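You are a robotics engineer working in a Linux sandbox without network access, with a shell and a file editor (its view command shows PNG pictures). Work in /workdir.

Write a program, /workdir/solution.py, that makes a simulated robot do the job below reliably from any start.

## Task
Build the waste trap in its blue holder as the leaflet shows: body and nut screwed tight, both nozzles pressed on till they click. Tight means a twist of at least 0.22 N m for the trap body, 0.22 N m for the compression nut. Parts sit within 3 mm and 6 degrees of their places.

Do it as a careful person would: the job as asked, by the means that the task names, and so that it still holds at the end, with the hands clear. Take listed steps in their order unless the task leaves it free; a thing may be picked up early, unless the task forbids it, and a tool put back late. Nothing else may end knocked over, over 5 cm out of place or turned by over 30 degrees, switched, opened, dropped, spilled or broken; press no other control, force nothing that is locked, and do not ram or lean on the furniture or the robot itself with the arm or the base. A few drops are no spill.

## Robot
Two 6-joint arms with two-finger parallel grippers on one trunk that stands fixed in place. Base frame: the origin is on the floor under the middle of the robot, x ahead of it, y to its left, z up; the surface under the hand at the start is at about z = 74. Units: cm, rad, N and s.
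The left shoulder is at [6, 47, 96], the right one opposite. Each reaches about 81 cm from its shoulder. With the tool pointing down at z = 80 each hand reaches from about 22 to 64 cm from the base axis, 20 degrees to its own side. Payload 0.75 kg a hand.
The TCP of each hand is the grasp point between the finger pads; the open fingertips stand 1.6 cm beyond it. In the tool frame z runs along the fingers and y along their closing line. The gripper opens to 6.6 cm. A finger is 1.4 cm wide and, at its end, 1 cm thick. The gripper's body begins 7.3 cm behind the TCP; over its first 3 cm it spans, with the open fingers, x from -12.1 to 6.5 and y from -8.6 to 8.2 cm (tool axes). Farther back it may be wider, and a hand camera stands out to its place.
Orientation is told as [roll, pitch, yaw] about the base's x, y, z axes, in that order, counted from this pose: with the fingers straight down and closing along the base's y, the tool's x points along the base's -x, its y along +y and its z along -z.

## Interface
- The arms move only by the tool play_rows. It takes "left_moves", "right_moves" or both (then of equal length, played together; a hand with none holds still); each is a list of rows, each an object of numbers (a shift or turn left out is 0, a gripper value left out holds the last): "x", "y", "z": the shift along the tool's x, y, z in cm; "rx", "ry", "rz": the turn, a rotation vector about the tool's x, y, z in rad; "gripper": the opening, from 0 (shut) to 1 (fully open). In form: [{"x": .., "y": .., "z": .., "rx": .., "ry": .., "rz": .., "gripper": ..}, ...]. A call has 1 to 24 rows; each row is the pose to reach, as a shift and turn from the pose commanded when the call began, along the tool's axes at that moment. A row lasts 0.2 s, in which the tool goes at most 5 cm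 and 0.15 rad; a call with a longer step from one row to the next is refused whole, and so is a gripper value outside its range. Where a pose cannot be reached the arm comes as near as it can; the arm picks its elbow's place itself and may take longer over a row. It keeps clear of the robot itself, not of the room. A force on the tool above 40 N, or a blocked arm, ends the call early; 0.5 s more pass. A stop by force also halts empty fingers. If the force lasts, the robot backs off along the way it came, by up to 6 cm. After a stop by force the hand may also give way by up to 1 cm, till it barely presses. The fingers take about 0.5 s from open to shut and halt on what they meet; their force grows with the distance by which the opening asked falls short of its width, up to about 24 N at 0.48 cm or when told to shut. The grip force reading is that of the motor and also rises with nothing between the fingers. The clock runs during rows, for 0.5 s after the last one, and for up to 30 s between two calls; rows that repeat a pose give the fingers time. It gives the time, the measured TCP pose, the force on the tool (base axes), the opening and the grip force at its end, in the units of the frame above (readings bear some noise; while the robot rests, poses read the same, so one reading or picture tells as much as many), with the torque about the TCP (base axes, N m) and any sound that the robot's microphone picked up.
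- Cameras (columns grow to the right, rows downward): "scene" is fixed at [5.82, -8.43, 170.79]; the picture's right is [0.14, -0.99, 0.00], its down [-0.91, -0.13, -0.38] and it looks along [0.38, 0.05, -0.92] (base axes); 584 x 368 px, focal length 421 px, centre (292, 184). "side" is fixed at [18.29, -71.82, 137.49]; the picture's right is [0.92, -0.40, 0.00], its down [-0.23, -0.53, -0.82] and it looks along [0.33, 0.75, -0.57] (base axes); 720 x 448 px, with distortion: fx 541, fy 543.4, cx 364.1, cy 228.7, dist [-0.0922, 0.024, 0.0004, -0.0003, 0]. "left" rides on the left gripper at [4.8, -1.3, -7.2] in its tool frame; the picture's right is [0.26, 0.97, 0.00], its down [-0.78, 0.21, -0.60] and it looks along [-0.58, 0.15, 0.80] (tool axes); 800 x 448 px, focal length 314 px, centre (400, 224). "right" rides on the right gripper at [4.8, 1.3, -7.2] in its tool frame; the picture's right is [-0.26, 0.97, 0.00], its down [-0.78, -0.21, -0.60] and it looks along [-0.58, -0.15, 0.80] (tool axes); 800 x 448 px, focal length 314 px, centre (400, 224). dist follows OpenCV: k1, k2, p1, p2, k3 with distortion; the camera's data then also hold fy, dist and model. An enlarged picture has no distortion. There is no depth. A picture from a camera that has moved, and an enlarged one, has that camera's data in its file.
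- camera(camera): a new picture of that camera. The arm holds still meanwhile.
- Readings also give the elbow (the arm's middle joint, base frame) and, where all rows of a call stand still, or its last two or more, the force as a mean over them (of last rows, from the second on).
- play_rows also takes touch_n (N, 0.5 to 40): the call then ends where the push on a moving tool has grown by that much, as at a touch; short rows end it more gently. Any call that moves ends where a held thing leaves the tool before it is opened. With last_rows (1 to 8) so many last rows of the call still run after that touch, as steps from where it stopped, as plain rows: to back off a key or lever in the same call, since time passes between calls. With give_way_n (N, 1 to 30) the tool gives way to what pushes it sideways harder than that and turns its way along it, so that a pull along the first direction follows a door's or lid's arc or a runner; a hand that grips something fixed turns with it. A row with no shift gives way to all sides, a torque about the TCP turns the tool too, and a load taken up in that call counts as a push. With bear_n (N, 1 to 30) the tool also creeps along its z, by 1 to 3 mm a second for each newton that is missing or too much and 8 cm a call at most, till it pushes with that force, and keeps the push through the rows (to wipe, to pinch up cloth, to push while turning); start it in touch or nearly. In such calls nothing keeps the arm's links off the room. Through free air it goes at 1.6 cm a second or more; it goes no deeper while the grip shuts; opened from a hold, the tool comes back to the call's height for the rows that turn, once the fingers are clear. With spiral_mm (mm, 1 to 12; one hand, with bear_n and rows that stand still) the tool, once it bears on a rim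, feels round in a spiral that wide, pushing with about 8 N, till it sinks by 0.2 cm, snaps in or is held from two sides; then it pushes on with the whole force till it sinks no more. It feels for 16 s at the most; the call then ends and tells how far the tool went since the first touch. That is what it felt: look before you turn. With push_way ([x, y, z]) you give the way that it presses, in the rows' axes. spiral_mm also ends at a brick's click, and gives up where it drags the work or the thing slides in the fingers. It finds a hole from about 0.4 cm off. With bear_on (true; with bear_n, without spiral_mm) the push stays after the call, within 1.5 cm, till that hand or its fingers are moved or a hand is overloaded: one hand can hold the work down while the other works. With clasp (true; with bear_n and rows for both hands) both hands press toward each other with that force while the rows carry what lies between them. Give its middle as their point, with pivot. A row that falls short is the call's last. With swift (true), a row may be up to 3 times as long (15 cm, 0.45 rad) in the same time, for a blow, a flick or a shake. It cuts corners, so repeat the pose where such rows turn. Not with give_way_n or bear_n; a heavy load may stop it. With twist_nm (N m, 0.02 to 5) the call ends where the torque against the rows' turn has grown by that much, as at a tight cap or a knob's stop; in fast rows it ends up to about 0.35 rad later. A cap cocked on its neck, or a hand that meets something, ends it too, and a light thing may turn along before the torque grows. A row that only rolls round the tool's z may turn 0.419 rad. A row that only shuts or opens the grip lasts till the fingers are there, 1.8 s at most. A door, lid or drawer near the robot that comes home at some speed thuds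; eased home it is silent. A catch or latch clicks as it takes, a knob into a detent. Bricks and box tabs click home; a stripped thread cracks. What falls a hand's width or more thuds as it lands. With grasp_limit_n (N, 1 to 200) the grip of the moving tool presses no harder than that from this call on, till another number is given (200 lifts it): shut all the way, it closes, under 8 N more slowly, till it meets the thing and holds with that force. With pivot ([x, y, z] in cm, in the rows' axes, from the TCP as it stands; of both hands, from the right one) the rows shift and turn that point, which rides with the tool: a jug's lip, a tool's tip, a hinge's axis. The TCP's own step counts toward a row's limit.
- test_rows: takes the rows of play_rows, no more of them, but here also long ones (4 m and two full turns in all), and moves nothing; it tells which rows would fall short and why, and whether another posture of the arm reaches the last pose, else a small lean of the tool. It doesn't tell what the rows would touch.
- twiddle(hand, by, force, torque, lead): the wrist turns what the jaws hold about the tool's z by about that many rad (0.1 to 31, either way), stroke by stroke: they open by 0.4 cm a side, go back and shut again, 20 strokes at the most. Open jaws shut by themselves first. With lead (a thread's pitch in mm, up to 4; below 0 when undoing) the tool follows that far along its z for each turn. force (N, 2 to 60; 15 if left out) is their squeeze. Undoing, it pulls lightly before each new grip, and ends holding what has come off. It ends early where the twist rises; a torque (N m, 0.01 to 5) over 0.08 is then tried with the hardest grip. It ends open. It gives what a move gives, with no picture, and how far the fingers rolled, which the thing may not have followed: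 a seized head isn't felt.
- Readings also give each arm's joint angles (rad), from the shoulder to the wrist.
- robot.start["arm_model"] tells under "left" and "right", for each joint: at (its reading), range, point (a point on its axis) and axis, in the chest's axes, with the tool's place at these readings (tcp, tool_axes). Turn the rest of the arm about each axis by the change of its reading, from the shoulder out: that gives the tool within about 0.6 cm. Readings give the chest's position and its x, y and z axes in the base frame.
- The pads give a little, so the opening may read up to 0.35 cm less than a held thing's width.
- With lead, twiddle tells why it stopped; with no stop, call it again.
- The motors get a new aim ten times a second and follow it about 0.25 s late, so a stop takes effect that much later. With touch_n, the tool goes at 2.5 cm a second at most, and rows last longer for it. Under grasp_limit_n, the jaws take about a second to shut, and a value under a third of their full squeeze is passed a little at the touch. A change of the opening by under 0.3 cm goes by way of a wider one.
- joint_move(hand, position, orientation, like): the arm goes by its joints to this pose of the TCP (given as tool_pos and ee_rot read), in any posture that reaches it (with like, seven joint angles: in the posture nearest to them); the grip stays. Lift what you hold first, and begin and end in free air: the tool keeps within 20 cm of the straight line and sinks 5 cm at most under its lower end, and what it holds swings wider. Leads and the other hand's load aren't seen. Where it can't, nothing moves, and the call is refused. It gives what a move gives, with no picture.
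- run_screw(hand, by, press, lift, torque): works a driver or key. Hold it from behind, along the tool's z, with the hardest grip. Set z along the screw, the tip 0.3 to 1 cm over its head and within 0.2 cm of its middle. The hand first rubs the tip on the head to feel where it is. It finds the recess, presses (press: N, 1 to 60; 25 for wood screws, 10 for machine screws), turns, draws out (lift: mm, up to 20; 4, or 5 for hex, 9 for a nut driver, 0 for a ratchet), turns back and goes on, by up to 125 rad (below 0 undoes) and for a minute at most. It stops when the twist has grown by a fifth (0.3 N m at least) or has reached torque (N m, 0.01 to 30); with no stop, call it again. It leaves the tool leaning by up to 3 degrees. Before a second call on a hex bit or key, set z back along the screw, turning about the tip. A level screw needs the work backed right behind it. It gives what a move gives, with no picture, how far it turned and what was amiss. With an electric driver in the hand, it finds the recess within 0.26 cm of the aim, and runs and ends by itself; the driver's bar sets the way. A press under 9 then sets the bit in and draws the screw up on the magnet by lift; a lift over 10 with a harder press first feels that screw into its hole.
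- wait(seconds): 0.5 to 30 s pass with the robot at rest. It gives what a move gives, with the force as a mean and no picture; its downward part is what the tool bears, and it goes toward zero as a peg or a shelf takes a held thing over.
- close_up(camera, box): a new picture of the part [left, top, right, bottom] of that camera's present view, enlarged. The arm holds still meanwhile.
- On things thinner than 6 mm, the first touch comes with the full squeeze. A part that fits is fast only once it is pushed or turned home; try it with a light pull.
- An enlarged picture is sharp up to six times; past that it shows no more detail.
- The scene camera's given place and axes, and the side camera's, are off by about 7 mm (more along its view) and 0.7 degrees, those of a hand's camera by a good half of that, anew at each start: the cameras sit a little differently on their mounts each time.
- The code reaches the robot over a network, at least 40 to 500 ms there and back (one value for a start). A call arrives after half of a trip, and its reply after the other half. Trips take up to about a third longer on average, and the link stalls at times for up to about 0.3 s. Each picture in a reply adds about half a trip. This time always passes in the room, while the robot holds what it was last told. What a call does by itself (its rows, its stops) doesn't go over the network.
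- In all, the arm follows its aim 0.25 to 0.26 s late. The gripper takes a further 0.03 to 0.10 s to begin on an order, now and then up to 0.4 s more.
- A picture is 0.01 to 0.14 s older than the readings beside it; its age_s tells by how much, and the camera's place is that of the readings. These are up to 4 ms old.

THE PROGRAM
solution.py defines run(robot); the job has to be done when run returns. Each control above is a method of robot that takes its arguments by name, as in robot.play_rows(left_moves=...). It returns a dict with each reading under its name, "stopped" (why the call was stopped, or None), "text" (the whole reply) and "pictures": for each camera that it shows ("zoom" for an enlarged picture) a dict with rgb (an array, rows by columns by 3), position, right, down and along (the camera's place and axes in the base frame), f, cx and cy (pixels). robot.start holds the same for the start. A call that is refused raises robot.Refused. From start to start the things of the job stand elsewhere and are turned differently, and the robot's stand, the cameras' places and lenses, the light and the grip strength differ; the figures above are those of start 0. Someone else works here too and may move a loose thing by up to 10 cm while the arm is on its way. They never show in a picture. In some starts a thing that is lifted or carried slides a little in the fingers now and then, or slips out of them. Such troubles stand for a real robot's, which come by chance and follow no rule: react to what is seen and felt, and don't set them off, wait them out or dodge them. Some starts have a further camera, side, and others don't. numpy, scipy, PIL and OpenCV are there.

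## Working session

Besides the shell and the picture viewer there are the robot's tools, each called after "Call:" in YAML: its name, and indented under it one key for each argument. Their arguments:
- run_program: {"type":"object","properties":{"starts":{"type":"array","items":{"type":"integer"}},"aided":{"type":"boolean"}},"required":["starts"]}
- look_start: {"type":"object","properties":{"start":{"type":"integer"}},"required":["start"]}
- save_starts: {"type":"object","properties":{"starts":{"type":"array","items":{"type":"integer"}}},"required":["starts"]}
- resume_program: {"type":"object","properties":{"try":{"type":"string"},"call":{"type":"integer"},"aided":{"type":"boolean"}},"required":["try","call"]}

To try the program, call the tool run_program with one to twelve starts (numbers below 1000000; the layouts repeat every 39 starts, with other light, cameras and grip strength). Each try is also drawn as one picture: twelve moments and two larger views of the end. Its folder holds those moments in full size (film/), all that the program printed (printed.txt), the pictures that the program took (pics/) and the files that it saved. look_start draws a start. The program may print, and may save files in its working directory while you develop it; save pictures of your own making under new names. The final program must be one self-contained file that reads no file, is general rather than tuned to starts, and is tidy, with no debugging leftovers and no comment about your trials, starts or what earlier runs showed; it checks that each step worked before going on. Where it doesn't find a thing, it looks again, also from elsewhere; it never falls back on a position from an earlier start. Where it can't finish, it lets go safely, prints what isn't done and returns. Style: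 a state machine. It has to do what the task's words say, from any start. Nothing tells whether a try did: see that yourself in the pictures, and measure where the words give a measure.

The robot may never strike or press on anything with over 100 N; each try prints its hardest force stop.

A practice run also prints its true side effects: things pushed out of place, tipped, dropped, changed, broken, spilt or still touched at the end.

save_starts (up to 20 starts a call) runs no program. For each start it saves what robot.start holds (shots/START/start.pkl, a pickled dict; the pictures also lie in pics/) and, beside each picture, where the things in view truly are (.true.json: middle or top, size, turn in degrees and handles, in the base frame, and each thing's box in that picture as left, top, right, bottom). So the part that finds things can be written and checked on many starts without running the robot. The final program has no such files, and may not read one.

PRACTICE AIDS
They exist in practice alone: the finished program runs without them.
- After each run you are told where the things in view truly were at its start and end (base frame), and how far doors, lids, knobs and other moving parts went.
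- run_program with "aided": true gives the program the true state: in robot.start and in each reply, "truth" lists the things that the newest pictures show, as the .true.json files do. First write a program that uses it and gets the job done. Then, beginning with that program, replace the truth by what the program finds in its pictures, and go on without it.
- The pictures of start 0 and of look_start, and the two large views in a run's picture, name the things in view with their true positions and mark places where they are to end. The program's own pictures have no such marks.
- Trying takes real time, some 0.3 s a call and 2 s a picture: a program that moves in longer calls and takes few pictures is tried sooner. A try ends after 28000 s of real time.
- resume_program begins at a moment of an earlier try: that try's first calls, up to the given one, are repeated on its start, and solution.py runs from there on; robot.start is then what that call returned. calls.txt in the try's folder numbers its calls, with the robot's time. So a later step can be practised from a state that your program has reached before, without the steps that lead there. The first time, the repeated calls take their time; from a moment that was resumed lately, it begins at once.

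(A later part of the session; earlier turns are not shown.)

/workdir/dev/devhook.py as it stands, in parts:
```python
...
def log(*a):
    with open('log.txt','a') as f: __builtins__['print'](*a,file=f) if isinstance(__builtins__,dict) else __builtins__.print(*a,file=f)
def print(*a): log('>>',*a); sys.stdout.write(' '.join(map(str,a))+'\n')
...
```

```bash
cd /workdir; cat dev/devhook.py; cat dev/lg.sh dev/br.sh; for s in 112; do grep -nE "^screw|wind|tighten|torque grew" runs/037_start$s/log.txt | cut -c1-230 | head -90; done
```

```text
# ================================================================ DEV ONLY
import pickle, time, os, sys, traceback
NAME={'trap bottom':'bottom','crumb catcher':'catcher','large seal':'seal','cone washer':'cone','inlet pipe':'pipe','check valve':'valve','inlet washer':'washer','trap body':'body','compression nut':'nut','hose nozzle':'nozzle','parts board':'board'}
np.set_printoptions(precision=2,suppress=True,linewidth=200)
JOB=[None]
class Proxy:
    def __init__(s,robot): s.robot=robot; s.n=0; s.start=robot.start; s.Refused=robot.Refused; s.truth=robot.start.get('truth'); s.t=0
    def __getstate__(s): return dict(n=s.n,start=dict(s.start,pictures={k:dict(p,rgb=np.zeros(p['rgb'].shape[:2]+(0,))) for k,p in s.start['pictures'].items()}),truth=None,t=s.t)
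    def __getattr__(s,k):
        if k.startswith('__') or k=='robot': raise AttributeError(k)
        def call(**kw):
            r=getattr(s.robot,k)(**kw); s.n+=1; s.t=r.get('time',s.t)
            if r.get('truth'): s.truth=r['truth']
            if k not in('camera','close_up'):
                lines=[l for l in r['text'].split('\n') if not l.startswith(('left','right','chest','time','stopped','stops so far'))]
                if lines or r['stopped']: log(f'   ! [{s.n}] {(r["stopped"] or "").split("; the commanded")[0]} | '+' '.join(lines)[:300])
            return r
        return call
def log(*a):
    with open('log.txt','a') as f: __builtins__['print'](*a,file=f) if isinstance(__builtins__,dict) else __builtins__.print(*a,file=f)
def print(*a): log('>>',*a); sys.stdout.write(' '.join(map(str,a))+'\n')
def draw(view,room,tag,spacing=5.0):
    im=np.clip(view.rgb[:,:,::-1],0,255).astype(np.uint8).copy()
    for t in room:
        o=Outline(view,t,room,spacing)
        for p in o.pixels:
            q=p.round().astype(int); im[q[1],q[0]]=(0,255,255) if hasattr(t,'name') else (255,0,255)
    cv2.imwrite(f'v_{tag}.jpg',im,[cv2.IMWRITE_JPEG_QUALITY,90])
def tw(x): return f'{x[:3]} {np.degrees(x[3:]).round(1)}'
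def wrapped(cls,name):
    def deco(f):
        old=getattr(cls,name); g=lambda self,*a,**k: f(old,self,*a,**k); g.__name__=name; setattr(cls,name,g)
    return deco
@wrapped(Arm,'read')
def _(old,self,reply):
    old(self,reply); self.force=np.array(reply.get(self.side+'_mean force',reply[self.side+'_force']))
@wrapped(Room,'look')
def _(old,self,arm,*a):
    f0,l0=arm.faults.copy(),arm.local_fault.copy(); before={t:t.local for t in self.things}
    view=old(self,arm,*a); d=twist(inverse(arm.model(arm.q,f0)@untwist(l0))@arm.tool.T)
    draw(view,self.in_sight(),f'{self.robot.n:03d}')
    mv={t:twist(inverse(before[t])@t.local) for t in self.things}
    log(f'  . look {self.robot.n} {arm.side[0]} {tw(d)}', ' '.join(f'{t.name}{tw(m)}' for t,m in mv.items() if np.linalg.norm(m[:3])>.12 or np.linalg.norm(m[3:5])>.02))
    return view
@wrapped(Room,'pin')
def _(old,self,view,t):
    T=t.T; a=agreement(view,t,self.in_sight()); m=old(self,view,t)
    if m!=a: draw(view,self.in_sight(),f'{self.robot.n:03d}')
    log(f'  {"." if m==a and m>.3 else "?"} pin {t.name} {a:.2f}'+(f' -> {m:.2f} moved {t.T[:3,3]-T[:3,3]} lean {np.degrees(lean(T)):.0f}->{np.degrees(lean(t.T)):.0f}' if m!=a else ''))
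    return m
@wrapped(Room,'search')
def _(old,self,view,name,*a):
    t=old(self,view,name,*a)
    if t is None or JOB[0].arm is not None or lean(t.T)>.2: log(f'  search {name}:',t and f'{t.middle} lean {np.degrees(lean(t.T)):.0f}')
    return t
@wrapped(Room,'revise')
def _(old,self,view):
    old(self,view); draw(view,self.things,f'{self.robot.n:03d}',4)
def where():
    j=JOB[0]; T=j.seating(j.part); a=j.arm
    return f'{T[:3,3]} lean {np.degrees(lean(T)):.1f} yaw {np.degrees(heading(j.part.T)):.0f} F {a.force.round()} op {a.opening}'
def truth():
    j=JOB[0]
    if j.robot.truth: log('  . truth',' '.join(f"{NAME[u['name']]} {np.round(np.array(u['centre'][:2])-j.room.holder.T[:2,3],1)} {u['foot_top_z'][0]} t{u['tilt']} y{u['yaw']:.0f};" for u in j.robot.truth if u['name'] in NAME and np.linalg.norm(u['centre'][:2]-j.room.holder.T[:2,3])<6 and u['centre'][2]>76))
@wrapped(Arm,'play')
def _(old,self,path,*a,**k):
    r=old(self,path,*a,**k)
    if k.get('touching') and len(path)>1 and JOB[0].steps and 'twist_nm' not in k: log('  . touch',where())
    return r
@wrapped(Job,'grip')
def _(old,self,w):
    miss=carry(inverse(self.part.T)@self.arm.tool.T,PINCH)
    try: old(self,w)
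    finally: log(f'  . grip {self.arm.opening} of {w}',miss)
@wrapped(Wrench,'wind')
def _(old,self,angle,rate):
    q=self.done; r=old(self,angle,rate); log(f'  . wind p{self.pitch} {angle:.2f} got {self.done-q:.2f} M {self.arm.torque:.2f} {self.arm.moment} q2 {self.arm.q[2]:.2f}',where()); return r
@wrapped(Wrench,'tighten')
def _(old,self):
    q=self.arm.q[5]; r=old(self); log(f'  tighten {r} by {abs(self.arm.q[5]-q):.3f} M {self.arm.torque:.2f}',where()); return r
def state(name):
    @wrapped(Job,name)
    def _(old,self):
        log(f'{name} [{self.robot.n}] t={self.robot.t:.0f}', self.step.name if self.steps else '')
        if name in('choose','screw') and self.setbacks==0: save(self,name)
        t0=time.process_time(); step=self.steps and self.step; r=old(self)
        if name=='choose' and r==self.fetch:
            w=self.way; log(f'  plan {w.arm.side} score {w.score:.2f} pitch {np.degrees(w.hold.pitch):.0f} detour {w.detour} from {w.thing.middle} lean {np.degrees(lean(w.thing.T)):.0f} {w.thing.name} to {w.goal[:3,3]} lean {np.degrees(lean(w.goal)):.0f} cpu {time.process_time()-t0:.1f}')
        if name=='check':
            T=self.part.local; log(f'  seated {r==self.advance} {step.name} {T[:3,3]-[step.aside,0,0]} lean {np.degrees(lean(T)):.1f} yaw {np.degrees(heading(self.part.T)):.0f} (seat {step.seat})'); truth()
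        if name in('hover','stuck'): log('  . after',where())
        return r
for _n in 'survey search choose fetch set_down hover insert stuck press release check screw recover finish'.split(): state(_n)
DROP=[]; STOP=None; ARMED=[False]; DICE=[None]
@wrapped(Job,'travel')
def _(old,self,arm,T=None):
    ARMED[0]=bool(arm.held and arm.held.name in DROP and T is not None)
    try: old(self,arm,T)
    finally: ARMED[0]=False
@wrapped(Arm,'command')
def _(old,self,commands,opening=None,**o):
    if not(ARMED[0] and self.held): return old(self,commands,opening,**o)
    ARMED[0]=False; DROP.remove(self.held.name); k=min(int(DICE[0].uniform(.15,.75)*len(commands))+1,20); part=commands[:k+3]
    origin=inverse(self.linkage.tool(self.q+self.lead))
    rows=[dict(zip(("x","y","z","rx","ry","rz"),twist(origin@self.linkage.tool(q)).tolist())) for q in part]
    rows[k-1]['gripper']=min((self.held_width+1.2)/OPEN,1)
    self.read(self.robot.play_rows(**{self.side+'_moves':rows})); log('>> PROVOKED drop of',self.held.name,'at',(self.held.middle-JOB[0].room.holder.T[:3,3]).round(1))
    self.stay(0.0); self.opening=0; raise Trouble('provoked')
@wrapped(Job,'advance')
def _(old,self):
    r=old(self); return self.finish if STOP and not any(s.name==STOP for s in self.steps) else r
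def truly(name):
    log('  ? truly',[(np.round(u['centre'],1).tolist(),u['tilt']) for u in JOB[0].robot.truth or () if NAME.get(u['name'])==name])
@wrapped(Room,'revise')
def _(old,self,view):
    old(self,view)
    if JOB[0].arm is not None and JOB[0].steps: truly(JOB[0].step.name)
@wrapped(Job,'sight')
def _(old,self,*a):
    p=self.part; sure=p.sure; r=old(self,*a)
    if not r or (not sure and (p.name in self.room.tumbled or lean(p.T)>.6)):
        log('  ? sight',r,[(t.middle.round(1).tolist(),round(np.degrees(lean(t.T)))) for t in self.room.loose(p.name)]); truly(p.name)
    return r
class Saver(pickle.Pickler):
    def persistent_id(s,o):
        if isinstance(o,type) and globals().get(o.__name__) is o and o.__module__==__name__: return ('g',o.__name__)
        if isinstance(o,Solid):
            for k,v in list(SHAPES.items())+list(FINGERS.items()):
                if v is o: return ('s',k)
        if isinstance(o,Step):
            for k,v in enumerate(STEPS):
                if v is o: return ('t',k)
        if isinstance(o,View): return ('n',0)
class Loader(pickle.Unpickler):
    def persistent_load(s,p): return {'g':lambda k:globals()[k],'s':lambda k:{**SHAPES,**FINGERS}[k],'t':lambda k:STEPS[k],'n':lambda k:None}[p[0]](p[1])
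def save(job,tag):
    for a in job.arms: a.reply={k:v for k,v in a.reply.items() if k!='pictures'}
    with open(f'ck_{job.robot.n:03d}_{tag}.pkl','wb') as f: Saver(f).dump(job)
def compare(job):
    for u in job.robot.truth or ():
        if u['name'] in NAME:
            ts=job.room.named(NAME[u['name']])
            if not ts: log('  MISSING',u['name'],u['centre']); continue
            t=min(ts,key=lambda t:np.linalg.norm(t.middle-u['centre'])); e=t.middle-u['centre']; dl=np.degrees(lean(t.T))-u['tilt']
            log('  '+('BAD' if np.linalg.norm(e)>1.0 or abs(dl)>20 else '.'),t.name,e.round(1),f'lean {np.degrees(lean(t.T)):.0f} true {u["tilt"]}')
def surveyed(robot):
    job=JOB[0]=Job(Proxy(robot)); job.robot.truth=None; seen={}
    old=job.room.calibrate
    def cal(view):
        views=old(view); [draw(v,job.room.in_sight(),f'cal{i}') for i,v in enumerate(views)]; return views
    job.room.calibrate=cal
    job.survey(); del job.room.calibrate; job.robot.truth=robot.camera(camera='scene').get('truth'); compare(job); log('missing',job.room.missing()); save(job,'choose')
def run(robot):
    try:
        if RESUME=='survey': return surveyed(robot)
        if RESUME:
            job=Loader(open(RESUME,'rb')).load(); job.robot.robot=robot; job.robot.Refused=robot.Refused; first=RESUME.rsplit('_',1)[1][:-4]
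        else: job,first=Job(Proxy(robot)),'survey'
        DICE[0]=np.random.default_rng(int(1e4*np.abs(job.robot.start['left_force']).sum()+1e3*np.abs(job.robot.start['pictures']['scene']['position']).sum()))
        if CHOICE: DROP.extend(DICE[0].choice(CHOICE[1],CHOICE[0],replace=False).tolist()); log('drops',DROP)
        JOB[0]=job; job.run(getattr(job,first))
    except Exception: log(traceback.format_exc())
RESUME=None; CHOICE=None
#!/bin/bash
# lg.sh RUN START FROM TO [all]
f=/workdir/runs/$1_start$2/log.txt
awk -v a=$3 -v b=$4 '/^[a-z_]+ \[[0-9]+\]/{n=substr($2,2)+0} n>=a&&n<=b' $f | { if [ -z "$5" ]; then grep -v '^  \. '; else grep -v '^  \. truth'; fi; } | cut -c1-${W:-190}
#!/bin/bash
# brief: only notable lines with the preceding state line
for s in "${@:2}"; do echo "== $s"; awk '/^[a-z_]+ \[[0-9]+\]/{st=$1 $2 $4; next} /^>>|^  \? |seated False|detour True|^  search|Traceback|Error|^   ! .*stopped in.*(force|left the|block)/{l=st" "$0; gsub(/ +/," ",l); k=$0; if(k!=last) print substr(l,1,170); last=k}' /workdir/runs/$1_start$s/log.txt; done
121:screw [120] t=246 body
124:  . wind p0.5 2.10 got 2.08 M 0.14 [-0.03 -0.03  0.18] q2 0.68 [-0.2  -0.22  5.27] lean 0.6 yaw -22 F [-19.  15.   1.] op 4.34
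127:  . wind p0.5 2.10 got 2.09 M 0.11 [-0.15 -0.06  0.18] q2 0.65 [-0.12 -0.07  5.14] lean 0.5 yaw -141 F [-18.  16.   1.] op 4.28
130:  . wind p0.5 2.10 got 2.08 M 0.06 [-0.06 -0.24  0.19] q2 0.70 [ 0.   -0.13  5.08] lean 0.6 yaw 100 F [-18.  15.   1.] op 4.34
133:  . wind p0.5 2.10 got 2.08 M 0.19 [-0.02 -0.02  0.23] q2 0.65 [-0.17 -0.4   4.98] lean 0.6 yaw -19 F [-20.  16.   2.] op 4.37
136:  . wind p0.5 2.10 got 2.09 M 0.13 [-0.08 -0.1   0.21] q2 0.64 [-0.19 -0.27  4.9 ] lean 0.6 yaw -136 F [-19.  16.   2.] op 4.35
139:  . wind p0.5 2.09 got 2.08 M 0.15 [ 0.01 -0.13  0.22] q2 0.72 [-0.03 -0.23  4.84] lean 0.9 yaw 104 F [-16.  13.   3.] op 4.31
142:  . wind p0.5 1.84 got 1.82 M 0.11 [-0.03 -0.08  0.16] q2 0.93 [-0.09 -0.22  4.68] lean 0.5 yaw 1 F [-16.  15.   2.] op 4.37
143:  . wind p0.5 0.27 got 0.25 M 0.20 [ 0.04 -0.03  0.23] q2 0.67 [-0.12 -0.28  4.71] lean 0.8 yaw -14 F [-19.  16.   2.] op 4.37
144:  tighten True by 0.111 M 0.41 [-0.15 -0.5   4.66] lean 2.2 yaw -20 F [ 9. -7.  8.] op 4.37
203:screw [248] t=547 nut
206:  . wind p0.5 2.10 got 2.10 M 0.12 [-0.1  -0.08  0.19] q2 0.61 [-0.05 -0.22  7.24] lean 0.7 yaw -105 F [-20.  15.   1.] op 5.24
209:  . wind p0.5 2.10 got 2.09 M 0.10 [-0.28 -0.07  0.2 ] q2 0.58 [-0.04 -0.21  6.98] lean 0.2 yaw 135 F [-19.  17.  -1.] op 5.16
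212:  . wind p0.5 2.10 got 2.09 M 0.16 [-0.09 -0.03  0.21] q2 0.59 [ 0.02 -0.33  7.09] lean 0.2 yaw 15 F [-19.  16.   3.] op 5.19
215:  . wind p0.5 2.11 got 2.10 M 0.12 [-0.05 -0.15  0.21] q2 0.54 [-0.02 -0.26  6.99] lean 0.4 yaw -105 F [-16.  13.   1.] op 5.22
218:  . wind p0.5 2.11 got 2.10 M 0.12 [-0.1  -0.02  0.17] q2 0.55 [-0.02 -0.21  6.89] lean 0.6 yaw 134 F [-19.  15.   1.] op 5.16
221:  . wind p0.5 2.10 got 2.09 M 0.09 [-0.13 -0.13  0.18] q2 0.61 [-0.   -0.13  6.75] lean 0.1 yaw 14 F [-18.  14.   1.] op 5.18
224:  . wind p0.5 1.84 got 1.83 M 0.07 [-0.03 -0.2   0.17] q2 0.89 [-0.02 -0.05  6.62] lean 0.5 yaw -91 F [-17.  14.   1.] op 5.21
225:  . wind p0.5 0.28 got 0.27 M 0.11 [-0.13 -0.1   0.19] q2 0.61 [ 0.03 -0.06  6.62] lean 0.5 yaw -106 F [-19.  16.   0.] op 5.21
228:  . wind p0.5 0.80 got 0.79 M 0.04 [0.4  0.15 0.09] q2 1.17 [ 0.09 -0.01  6.56] lean 0.6 yaw -152 F [ 11. -13.   2.] op 5.17
229:  . wind p0.5 0.80 got 0.79 M 0.03 [-0.04 -0.22  0.14] q2 1.03 [ 0.03 -0.18  6.56] lean 0.6 yaw 162 F [-14.  12.   2.] op 5.17
230:  . wind p0.5 0.52 got 0.50 M 0.21 [-0.05  0.    0.25] q2 0.55 [ 0.05 -0.3   6.62] lean 0.8 yaw 134 F [-15.  12.   3.] op 5.17
231:  tighten True by 0.062 M 0.42 [ 0.05 -0.25  6.57] lean 0.8 yaw 131 F [-5.  5.  6.] op 5.15
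```

```bash
cd /workdir; sed -n 140,160p runs/037_start112/log.txt | cut -c1-250; sed -n 228,245p runs/037_start112/log.txt | cut -c1-250; cat runs/037_start112/printed.txt | tail -30; ls runs/037_start112 | head -20
```

```text
  . look 187 l [-0.02  0.02 -0.01] [-0.   0.1 -0. ] body[-0.03  0.   -0.15] [-0.1  0.1  2.1]
  . grip 4.37 of 4.4 [-0.03  0.05  6.82]
  . wind p0.5 1.84 got 1.82 M 0.11 [-0.03 -0.08  0.16] q2 0.93 [-0.09 -0.22  4.68] lean 0.5 yaw 1 F [-16.  15.   2.] op 4.37
  . wind p0.5 0.27 got 0.25 M 0.20 [ 0.04 -0.03  0.23] q2 0.67 [-0.12 -0.28  4.71] lean 0.8 yaw -14 F [-19.  16.   2.] op 4.37
  tighten True by 0.111 M 0.41 [-0.15 -0.5   4.66] lean 2.2 yaw -20 F [ 9. -7.  8.] op 4.37
release [200] t=459 body
check [204] t=464 body
  . look 205 l [ 0.08 -0.    0.01] [ 0.1  0.2 -0.2] 
  . pin body 0.51
  seated True body [-0.04 -0.    4.57] lean 0.5 yaw -20 (seat 4.5)
  . truth bottom [-0.   0.6] 75.2 t0 y90; catcher [0.1 0.5] 77.3 t0 y-160; seal [-0.   0.5] 79.2 t0 y-124; body [1.4 0.1] 79.8 t0 y-19;
choose [205] t=464 cone
  plan left score -0.84 pitch 20 detour False from [59.57 16.54 75.23] lean 0 cone to [46.58  0.34 87.34] lean 1 cpu 0.2
fetch [205] t=464 cone
  . look 208 l [-0.02 -0.04 -0.02] [ 0.  -0.1  0.1] cone[-0.01  0.08 -0.  ] [ 0.5 -2.5  0. ]
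  ? pin cone 0.32 -> 0.66 moved [ 0.33 -0.01  0.02] lean 3->24
  . look 210 l [ 0.03 -0.02  0.  ] [-0.   0.1  0.1] cone[-0.02  0.02 -0.03] [ 0.4 -1.3  0. ]
  . pin cone 0.59
  . grip 4.2 of 4.29 [-0.06  0.    1.02]
  . look 215 l [ 0.01  0.01 -0.01] [-0.  0.  0.] 
  . pin cone 0.58
  . wind p0.5 0.80 got 0.79 M 0.04 [0.4  0.15 0.09] q2 1.17 [ 0.09 -0.01  6.56] lean 0.6 yaw -152 F [ 11. -13.   2.] op 5.17
  . wind p0.5 0.80 got 0.79 M 0.03 [-0.04 -0.22  0.14] q2 1.03 [ 0.03 -0.18  6.56] lean 0.6 yaw 162 F [-14.  12.   2.] op 5.17
  . wind p0.5 0.52 got 0.50 M 0.21 [-0.05  0.    0.25] q2 0.55 [ 0.05 -0.3   6.62] lean 0.8 yaw 134 F [-15.  12.   3.] op 5.17
  tighten True by 0.062 M 0.42 [ 0.05 -0.25  6.57] lean 0.8 yaw 131 F [-5.  5.  6.] op 5.15
release [338] t=808 nut
check [342] t=814 nut
  . look 343 l [ 0.29 -0.18  0.04] [ 0.4  0.5 -0.3] 
  . pin nut 0.54
  seated True nut [ 0.01 -0.04  6.5 ] lean 0.7 yaw 132 (seat 6.47)
  . truth bottom [-0.   0.6] 75.2 t0 y89; catcher [0.1 0.5] 77.3 t0 y-161; seal [-0.   0.6] 79.2 t0 y-125; cone [-0.   0.6] 87.1 t0 y158; body [ 0.2 -0.9] 79.7 t0 y-84; nut [-0.   0.6] 86.2 t0 y-8;
choose [343] t=814 pipe
  plan left score -2.10 pitch 52 detour True from [65.54  5.11 80.55] lean 0 pipe to [41.7  16.45 74.  ] lean 0 cpu 1.5
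fetch [343] t=814 pipe
  . look 345 l [-0.08 -0.06  0.04] [ 0.1 -0.1 -0. ] pipe[ 0.08  0.1  -0.01] [ 0.3 -0.1 -0.1]
  . pin pipe 0.37
  . look 347 l [-0.01 -0.    0.  ] [-0.   0.1  0. ] 
  . pin pipe 0.41
  . grip 4.1 of 4.2 [ 0.1  -0.02 10.74]
Setback: the nozzle isn't home yet
The trap is built.
calls.txt
ck_011_choose.pkl
ck_041_choose.pkl
ck_069_choose.pkl
ck_097_choose.pkl
ck_120_screw.pkl
ck_205_choose.pkl
ck_226_choose.pkl
ck_248_screw.pkl
ck_343_choose.pkl
ck_365_choose.pkl
ck_394_choose.pkl
ck_419_choose.pkl
ck_445_choose.pkl
ck_479_choose.pkl
ck_527_choose.pkl
ck_539_choose.pkl
ck_562_choose.pkl
film
film.png
```

```bash
cd /workdir; for s in 29 30 34 68 69 73 107 108 27 16 19; do echo "== $s"; grep -E "^screw|tighten|torque grew" -B1 runs/037_start$s/log.txt | grep -E "^screw|wind|tighten|torque grew" | cut -c1-175; done
```

```text
== 29
screw [125] t=276 body
  . wind p0.3 0.80 got 0.80 M 0.04 [0.44 0.18 0.04] q2 0.99 [-0.06 -0.12  4.52] lean 0.2 yaw -60 F [ 12. -16.   2.] op 4.34
   ! [212] stopped in row 17 (left hand): the torque grew by the amount asked | 
  . wind p0.3 0.80 got 0.54 M 0.03 [ 0.26  0.47 -0.08] q2 0.97 [-0.03 -0.26  4.51] lean 0.4 yaw -91 F [ 10. -11.   4.] op 4.36
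  tighten True by 0.022 M 0.41 [-0.02 -0.29  4.51] lean 0.3 yaw -92 F [ 1. -3.  2.] op 4.34
screw [266] t=627 nut
  . wind p0.3 0.80 got 0.79 M 0.00 [0.41 0.2  0.07] q2 0.99 [ 0.03 -0.04  6.44] lean 1.0 yaw -137 F [ 13. -18.  -0.] op 5.12
   ! [366] stopped in row 13 (left hand): the torque grew by the amount asked | 
  . wind p0.3 0.80 got 0.39 M 0.04 [ 0.06  0.25 -0.02] q2 1.01 [-0.07 -0.07  6.66] lean 1.5 yaw -160 F [ 2. -2.  0.] op 5.12
  tighten True by 0.078 M 0.50 [ 0.03 -0.25  6.61] lean 1.4 yaw -164 F [ 8. -9.  1.] op 5.12
== 30
screw [165] t=358 body
  . wind p0.5 0.80 got 0.79 M 0.03 [0.29 0.09 0.08] q2 1.24 [ 0.05 -0.12  4.55] lean 0.4 yaw -63 F [ 10. -13.   0.] op 4.33
   ! [256] stopped in row 15 (left hand): the torque grew by the amount asked | 
  . wind p0.5 0.80 got 0.45 M 0.02 [ 0.05  0.15 -0.04] q2 1.24 [ 0.03 -0.27  4.51] lean 1.1 yaw -89 F [ 2. -1.  2.] op 4.33
  tighten True by 0.017 M 0.39 [-0.   -0.24  4.56] lean 0.6 yaw -90 F [-4.  3.  0.] op 4.33
screw [325] t=755 nut
  . wind p0.5 0.80 got 0.79 M 0.08 [ 0.3  -0.03  0.06] q2 1.23 [0.04 0.01 6.54] lean 0.9 yaw 160 F [ 12. -16.  -0.] op 5.18
   ! [422] stopped in row 13 (left hand): the torque grew by the amount asked | 
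  . wind p0.5 0.80 got 0.38 M 0.07 [-0.01  0.08  0.04] q2 1.25 [-0.09 -0.04  6.56] lean 1.3 yaw 138 F [0. 1. 0.] op 5.18
  tighten True by 0.026 M 0.44 [ 0.02 -0.1   6.55] lean 0.8 yaw 137 F [-1. -0. -0.] op 5.18
== 34
screw [122] t=256 body
  . wind p0.5 2.10 got 2.08 M 0.23 [-0.03  0.15  0.2 ] q2 0.67 [-0.25 -0.37  4.94] lean 1.3 yaw -17 F [-15.  12.   3.] op 4.38
  tighten True by 0.120 M 0.42 [-0.14 -0.55  4.93] lean 1.7 yaw -23 F [11. -8. 11.] op 4.38
screw [185] t=422 body
  . wind p0.5 0.80 got 0.79 M 0.02 [0.32 0.15 0.09] q2 1.19 [ 0.14 -0.15  4.56] lean 0.2 yaw -62 F [ 10. -14.  -0.] op 4.3
   ! [231] stopped in row 15 (left hand): the torque grew by the amount asked | 
  . wind p0.5 0.80 got 0.43 M 0.09 [ 0.12  0.31 -0.01] q2 1.20 [ 0.09 -0.23  4.59] lean 1.4 yaw -88 F [ 4. -4.  1.] op 4.3
  tighten True by 0.029 M 0.41 [ 0.02 -0.27  4.6 ] lean 0.8 yaw -89 F [ 2. -2.  1.] op 4.3
screw [289] t=660 nut
  . wind p0.5 0.80 got 0.80 M 0.07 [ 0.19 -0.11  0.03] q2 1.17 [-0.04  0.04  6.5 ] lean 0.4 yaw -141 F [ 4. -7.  0.] op 5.18
   ! [374] stopped in row 11 (left hand): the torque grew by the amount asked | 
  . wind p0.5 0.80 got 0.33 M 0.07 [0.18 0.3  0.01] q2 1.19 [-0.16  0.02  6.54] lean 0.7 yaw -160 F [ 3. -3.  1.] op 5.17
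  tighten True by 0.034 M 0.44 [-0.02 -0.09  6.49] lean 0.6 yaw -162 F [-1.  1.  0.] op 5.17
== 68
screw [148] t=322 body
  . wind p0.3 0.80 got 0.80 M 0.06 [0.38 0.08 0.02] q2 0.98 [ 0.12 -0.01  4.46] lean 0.3 yaw -65 F [ 14. -17.   0.] op 4.33
   ! [249] stopped in row 14 (left hand): the torque grew by the amount asked | 
  . wind p0.3 0.80 got 0.42 M 0.05 [0.04 0.06 0.04] q2 0.99 [ 0.22 -0.17  4.67] lean 0.8 yaw -90 F [ 0. -1. -0.] op 4.33
  tighten True by 0.030 M 0.44 [ 0.2  -0.15  4.46] lean 0.3 yaw -92 F [-4.  3. -3.] op 4.33
screw [306] t=699 nut
  . wind p0.3 0.80 got 0.79 M 0.03 [0.35 0.08 0.05] q2 0.96 [0.08 0.18 6.48] lean 0.8 yaw -135 F [ 14. -17.   3.] op 5.16
   ! [410] stopped in row 12 (left hand): the torque grew by the amount asked | 
  . wind p0.3 0.80 got 0.36 M 0.02 [-0.03  0.01  0.01] q2 0.99 [0.05 0.19 6.53] lean 1.2 yaw -156 F [-3.  3. -0.] op 5.16
  tighten True by 0.033 M 0.47 [0.09 0.11 6.51] lean 1.2 yaw -158 F [ 1. -1.  0.] op 5.15
== 69
screw [171] t=388 body
   ! [236] stopped in row 6 (left hand): the torque grew by the amount asked | 
  . wind p0.3 2.10 got 0.24 M 0.01 [-0.27 -0.04 -0.1 ] q2 0.73 [ 0.11 -0.05  4.91] lean 0.4 yaw -149 F [-14.  20.  -3.] op 4.27
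  tighten False by 0.126 M 0.13 [ 0.16 -0.21  4.83] lean 1.5 yaw -156 F [ 14. -19.   5.] op 4.27
  . wind p0.3 1.72 got 1.69 M 0.25 [0.2  0.3  0.16] q2 0.62 [ 0.38 -0.48  4.84] lean 1.1 yaw 107 F [-20.  18.   5.] op 4.27
  tighten True by 0.057 M 0.43 [ 0.49 -0.62  4.83] lean 1.7 yaw 103 F [ 7. -7. 14.] op 4.27
screw [306] t=703 nut
  . wind p0.5 2.11 got 2.08 M 0.25 [0.24 0.13 0.17] q2 0.69 [-0.19  0.07  6.93] lean 2.2 yaw -150 F [-16.  14.   4.] op 5.19
  tighten True by 0.024 M 0.40 [-0.16  0.09  6.92] lean 1.9 yaw -152 F [-4.  5.  7.] op 5.19
screw [367] t=876 nut
   ! [432] stopped in row 14 (left hand): the torque grew by the amount asked | 
  . wind p0.5 0.80 got 0.42 M 0.11 [-0.28 -0.18 -0.01] q2 1.13 [ 0.12 -0.16  6.39] lean 0.4 yaw -58 F [-4.  6.  0.] op 5.17
  tighten True by 0.020 M 0.45 [ 0.11 -0.05  6.39] lean 0.4 yaw -59 F [-4.  5.  0.] op 5.17
== 73
screw [125] t=303 body
  . wind p0.5 0.80 got 0.80 M 0.01 [0.31 0.16 0.11] q2 1.18 [ 0.05 -0.04  4.55] lean 0.4 yaw -58 F [ 12. -14.   0.] op 4.38
   ! [210] stopped in row 17 (left hand): the torque grew by the amount asked | 
  . wind p0.5 0.80 got 0.54 M 0.05 [-0.22 -0.12  0.07] q2 1.17 [0.03 0.07 4.5 ] lean 1.0 yaw -89 F [-3.  3. -0.] op 4.38
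  tighten True by 0.016 M 0.50 [0.03 0.01 4.5 ] lean 0.2 yaw -90 F [ 3. -4.  1.] op 4.38
screw [265] t=698 nut
  . wind p0.5 0.80 got 0.80 M 0.07 [0.42 0.15 0.06] q2 1.16 [-0.08  0.13  6.49] lean 0.4 yaw -138 F [ 11. -14.   1.] op 5.16
   ! [357] stopped in row 13 (left hand): the torque grew by the amount asked | 
  . wind p0.5 0.80 got 0.41 M 0.04 [-0.14 -0.23  0.1 ] q2 1.17 [-0.08  0.2   6.52] lean 0.7 yaw -162 F [-4.  4. -1.] op 5.16
  tighten True by 0.035 M 0.51 [-0.04  0.08  6.51] lean 0.4 yaw -164 F [ 1. -2.  0.] op 5.16
== 107
screw [129] t=316 body
  . wind p0.3 0.80 got 0.80 M 0.04 [0.34 0.02 0.05] q2 1.01 [-0.08 -0.03  4.49] lean 0.3 yaw -57 F [ 12. -17.   1.] op 4.39
   ! [223] stopped in row 16 (left hand): the torque grew by the amount asked | 
  . wind p0.3 0.80 got 0.51 M 0.00 [ 0.29  0.28 -0.05] q2 1.02 [-0.01 -0.24  4.5 ] lean 1.0 yaw -86 F [ 11. -12.   6.] op 4.36
  tighten True by 0.024 M 0.42 [-0.04 -0.23  4.49] lean 0.8 yaw -87 F [-0. -1.  2.] op 4.35
screw [280] t=714 nut
  . wind p0.3 0.80 got 0.79 M 0.02 [-0.37 -0.39  0.  ] q2 0.97 [ 0.06 -0.11  6.45] lean 0.7 yaw -151 F [-1.  1. -6.] op 5.21
   ! [374] stopped in row 12 (left hand): the torque grew by the amount asked | 
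  . wind p0.3 0.80 got 0.36 M 0.05 [0.34 0.36 0.01] q2 1.01 [ 0.03 -0.06  6.44] lean 1.6 yaw -172 F [ 10. -11.   3.] op 5.21
  tighten True by 0.048 M 0.38 [ 0.07 -0.15  6.45] lean 1.3 yaw -174 F [ 5. -6.  2.] op 5.21
== 108
screw [150] t=336 body
  . wind p0.3 0.80 got 0.80 M 0.00 [0.45 0.12 0.1 ] q2 0.94 [0.11 0.01 4.52] lean 0.5 yaw -61 F [ 13. -16.   4.] op 4.32
   ! [234] stopped in row 16 (left hand): the torque grew by the amount asked | 
  . wind p0.3 0.80 got 0.50 M 0.06 [-0.15 -0.16  0.09] q2 0.93 [ 0.23 -0.02  4.53] lean 1.2 yaw -89 F [-4.  4.  0.] op 4.32
  tighten True by 0.037 M 0.40 [ 0.18 -0.06  4.52] lean 0.7 yaw -91 F [ 6. -8.  3.] op 4.35
screw [292] t=676 nut
  . wind p0.5 0.80 got 0.79 M 0.01 [ 0.08 -0.07  0.07] q2 1.24 [ 0.01 -0.01  6.28] lean 0.6 yaw 161 F [ 10. -13.   1.] op 5.19
   ! [377] stopped in row 13 (left hand): the torque grew by the amount asked | 
  . wind p0.5 0.80 got 0.38 M 0.12 [0.17 0.33 0.04] q2 1.26 [-0.09  0.02  6.33] lean 1.2 yaw 138 F [ 4. -4.  2.] op 5.18
  tighten True by 0.025 M 0.42 [ 0.03 -0.05  6.29] lean 0.7 yaw 137 F [ 4. -4.  0.] op 5.18
== 27
screw [174] t=356 body
  . wind p0.0 3.52 got 3.51 M 0.07 [-0.35  0.02  0.09] q2 1.03 [ 0.07 -0.44  4.54] lean 0.7 yaw -1 F [-9.  7.  4.] op 4.33
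   ! [206] stopped in row 15 (left hand): the torque grew by the amount asked | 
  . wind p0.0 0.80 got 0.49 M 0.05 [ 0.33  0.5  -0.09] q2 1.04 [-0.07 -0.41  4.52] lean 0.8 yaw -29 F [ 12. -10.   6.] op 4.33
  tighten False by 0.121 M 0.06 [-0.11 -0.4   4.53] lean 0.8 yaw -36 F [-1.  1.  0.] op 4.33
  . wind p0.0 0.80 got 0.78 M 0.05 [0.42 0.19 0.02] q2 1.05 [-0.18 -0.25  4.47] lean 0.7 yaw -81 F [-4.  4.  9.] op 4.33
   ! [216] stopped in row 6 (left hand): the torque grew by the amount asked | 
  . wind p0.0 0.49 got 0.13 M 0.02 [ 0.44  0.38 -0.02] q2 1.05 [-0.18 -0.2   4.47] lean 0.6 yaw -88 F [ 12. -10.   6.] op 4.33
  tighten True by 0.043 M 0.39 [-0.2  -0.2   4.47] lean 0.7 yaw -91 F [ 5. -4.  1.] op 4.33
screw [275] t=578 nut
  . wind p0.0 3.14 got 3.13 M 0.05 [-0.24 -0.06  0.06] q2 1.02 [0.43 0.1  6.52] lean 1.1 yaw -64 F [-3.  3.  8.] op 5.16
   ! [310] stopped in row 21 (left hand): the torque grew by the amount asked | 
  . wind p0.0 0.80 got 0.66 M 0.01 [ 0.17  0.33 -0.03] q2 1.02 [ 0.7  -0.09  6.48] lean 1.3 yaw -102 F [10. -8.  5.] op 5.16
  tighten False by 0.132 M 0.05 [ 0.67 -0.16  6.5 ] lean 1.3 yaw -110 F [-8.  6.  1.] op 5.16
  . wind p0.0 0.80 got 0.78 M 0.07 [ 0.07 -0.01  0.07] q2 1.03 [ 0.39 -0.08  6.35] lean 1.1 yaw -155 F [-8.  8.  8.] op 5.15
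   ! [320] stopped in row 10 (left hand): the torque grew by the amount asked | 
  . wind p0.0 0.69 got 0.28 M 0.04 [ 0.29  0.32 -0.07] q2 1.03 [ 0.33 -0.09  6.34] lean 1.1 yaw -170 F [10. -9.  5.] op 5.15
  tighten True by 0.095 M 0.41 [ 0.3  -0.14  6.35] lean 1.1 yaw -176 F [-9.  6.  0.] op 5.15
== 16
screw [130] t=284 body
screw [156] t=334 body
  . wind p0.0 0.80 got 0.79 M 0.05 [0.66 0.41 0.01] q2 0.68 [-0.48  0.1   4.49] lean 0.8 yaw -64 F [ 2. -2.  7.] op 4.35
   ! [196] stopped in row 15 (left hand): the torque grew by the amount asked | 
  . wind p0.0 0.80 got 0.47 M 0.03 [ 0.38  0.04 -0.04] q2 0.68 [-0.11  0.31  4.42] lean 0.6 yaw -91 F [  9. -11.   5.] op 4.35
  tighten True by 0.033 M 0.44 [-0.1   0.3   4.44] lean 0.5 yaw -92 F [  7. -10.   3.] op 4.35
screw [260] t=557 nut
  . wind p0.3 0.80 got 0.80 M 0.03 [0.43 0.11 0.03] q2 1.19 [ 0.06 -0.08  6.46] lean 0.5 yaw -179 F [ 11. -15.   0.] op 5.2
   ! [347] stopped in row 14 (left hand): the torque grew by the amount asked | 
  . wind p0.3 0.80 got 0.43 M 0.00 [ 0.08 -0.02  0.01] q2 1.19 [ 0.02 -0.06  6.6 ] lean 0.7 yaw 157 F [-0.  0.  0.] op 5.2
  tighten True by 0.079 M 0.47 [ 0.07 -0.22  6.56] lean 0.9 yaw 152 F [-2.  1.  0.] op 5.2
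== 19
screw [118] t=261 body
  . wind p0.0 0.80 got 0.79 M 0.06 [0.73 0.8  0.04] q2 0.71 [-0.35 -0.48  4.55] lean 0.6 yaw -56 F [ 6. -7. 14.] op 4.3
   ! [156] stopped in row 20 (left hand): the torque grew by the amount asked | 
  . wind p0.0 0.80 got 0.61 M 0.03 [ 0.22  0.44 -0.04] q2 0.72 [-0.2  -0.15  4.48] lean 0.8 yaw -91 F [ 11. -14.   4.] op 4.3
  tighten True by 0.029 M 0.39 [-0.19 -0.13  4.49] lean 0.9 yaw -93 F [-5.  6.  0.] op 4.3
screw [217] t=498 nut
  . wind p0.0 0.80 got 0.79 M 0.05 [0.5  0.43 0.04] q2 0.69 [0.18 0.   6.39] lean 0.9 yaw -139 F [ 12. -14.  11.] op 5.2
   ! [255] stopped in row 15 (left hand): the torque grew by the amount asked | 
  . wind p0.0 0.71 got 0.41 M 0.00 [ 0.16  0.27 -0.01] q2 0.70 [ 0.22 -0.    6.37] lean 1.3 yaw -163 F [  8. -11.   4.] op 5.2
  tighten True by 0.013 M 0.39 [ 0.21 -0.    6.37] lean 1.3 yaw -164 F [ 7. -9.  4.] op 5.2
```

```bash
cd /workdir; grep -il "crack" runs/*/log.txt runs/*/printed.txt 2>/dev/null | head; python3 - <<'E'
import re,glob
for f in sorted(glob.glob('runs/037_start*/log.txt')):
    tot={};cur=None
    for l in open(f):
        m=re.match(r'screw \[\d+\] t=\d+ (\w+)',l)
        if m: cur=m[1]; tot.setdefault(cur,0)
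        m=re.match(r'  \. wind p(\S+) \S+ got (\S+)',l)
        if m: tot[cur]+=float(m[2])
        m=re.match(r'  tighten (\w+) by (\S+)',l)
        if m: tot[cur]+=float(m[2])
    tr=[l for l in open(f) if l.startswith('  . truth')][-1]
    print(f.split('/')[1],{k:round(v,2) for k,v in tot.items()},re.findall(r'(?:bottom|body|nut) \[[^\]]*\] [\d.]+ t\d+ y-?\d+',tr))
E
grep -n "torque grew" runs/037_start27/calls.txt | head -3; sed -n 204,212p runs/037_start27/calls.txt | cut -c1-200
```

```text
037_start107 {'body': 15.99, 'nut': 15.88} ['bottom [0.3 0.4] 75.2 t0 y149', 'body [ 0.4 -1.1] 79.7 t0 y-87', 'nut [0.3 0.4] 86.2 t0 y96']
037_start108 {'body': 16.03, 'nut': 15.89} ['bottom [0.1 0.5] 75.2 t0 y-150', 'body [ 0.1 -1. ] 79.7 t0 y-89', 'nut [0.1 0.5] 86.2 t0 y-3']
037_start112 {'body': 14.68, 'nut': 16.81} ['bottom [-0.   0.6] 75.2 t0 y90', 'body [ 0.2 -1. ] 79.7 t0 y-83', 'nut [-0.   0.5] 86.2 t0 y-7']
037_start16 {'body': 15.79, 'nut': 15.9} ['bottom [-0.3 -0.1] 75.2 t0 y150', 'body [-0.3 -1.6] 79.7 t0 y-89', 'nut [-0.3 -0.1] 86.2 t0 y-56']
037_start19 {'body': 15.87, 'nut': 15.88} ['bottom [-0.2 -0.1] 75.2 t0 y-90', 'body [-0.2 -1.6] 79.7 t0 y-89', 'nut [-0.2  0. ] 86.2 t0 y-140']
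037_start27 {'body': 15.84, 'nut': 15.86} ['bottom [ 0.4 -0.2] 75.2 t0 y149', 'body [ 0.4 -1.7] 79.7 t0 y-91', 'nut [ 0.4 -0.2] 86.2 t0 y40']
037_start29 {'body': 16.01, 'nut': 15.94} ['bottom [ 0.6 -0.2] 75.2 t0 y150', 'body [ 0.5 -1.7] 79.7 t0 y-93', 'nut [ 0.6 -0.2] 86.2 t0 y108']
037_start30 {'body': 15.91, 'nut': 15.88} ['bottom [0.1 0.3] 75.2 t0 y-150', 'body [ 0.1 -1.2] 79.7 t0 y-90', 'nut [0.1 0.3] 86.2 t0 y-4']
037_start34 {'body': 15.99, 'nut': 15.86} ['bottom [-0.6  0.2] 75.2 t0 y90', 'body [-0.5 -1.3] 79.7 t0 y-88', 'nut [-0.6  0.2] 86.2 t0 y65']
037_start68 {'body': 15.94, 'nut': 15.84} ['bottom [ 0.5 -0.1] 75.2 t0 y150', 'body [ 0.5 -1.6] 79.7 t0 y-89', 'nut [ 0.5 -0.1] 86.2 t0 y115']
037_start69 {'body': 12.54, 'nut': 19.28} ['bottom [0.4 0.5] 75.2 t0 y-150', 'body [ 0.4 -1. ] 79.7 t0 y-91', 'nut [0.4 0.5] 86.2 t0 y160']
037_start73 {'body': 16.01, 'nut': 15.98} ['bottom [-0.5  0.2] 75.2 t0 y91', 'body [-0.4 -1.4] 79.7 t0 y-88', 'nut [-0.5  0.2] 86.2 t0 y67']
204 446.4 s play_rows
205 448.1 s play_rows
206 453.9 s play_rows
207 454.9 s play_rows
208 455.9 s play_rows
209 456.9 s play_rows
210 457.9 s play_rows
211 458.9 s play_rows
212 459.9 s play_rows
```

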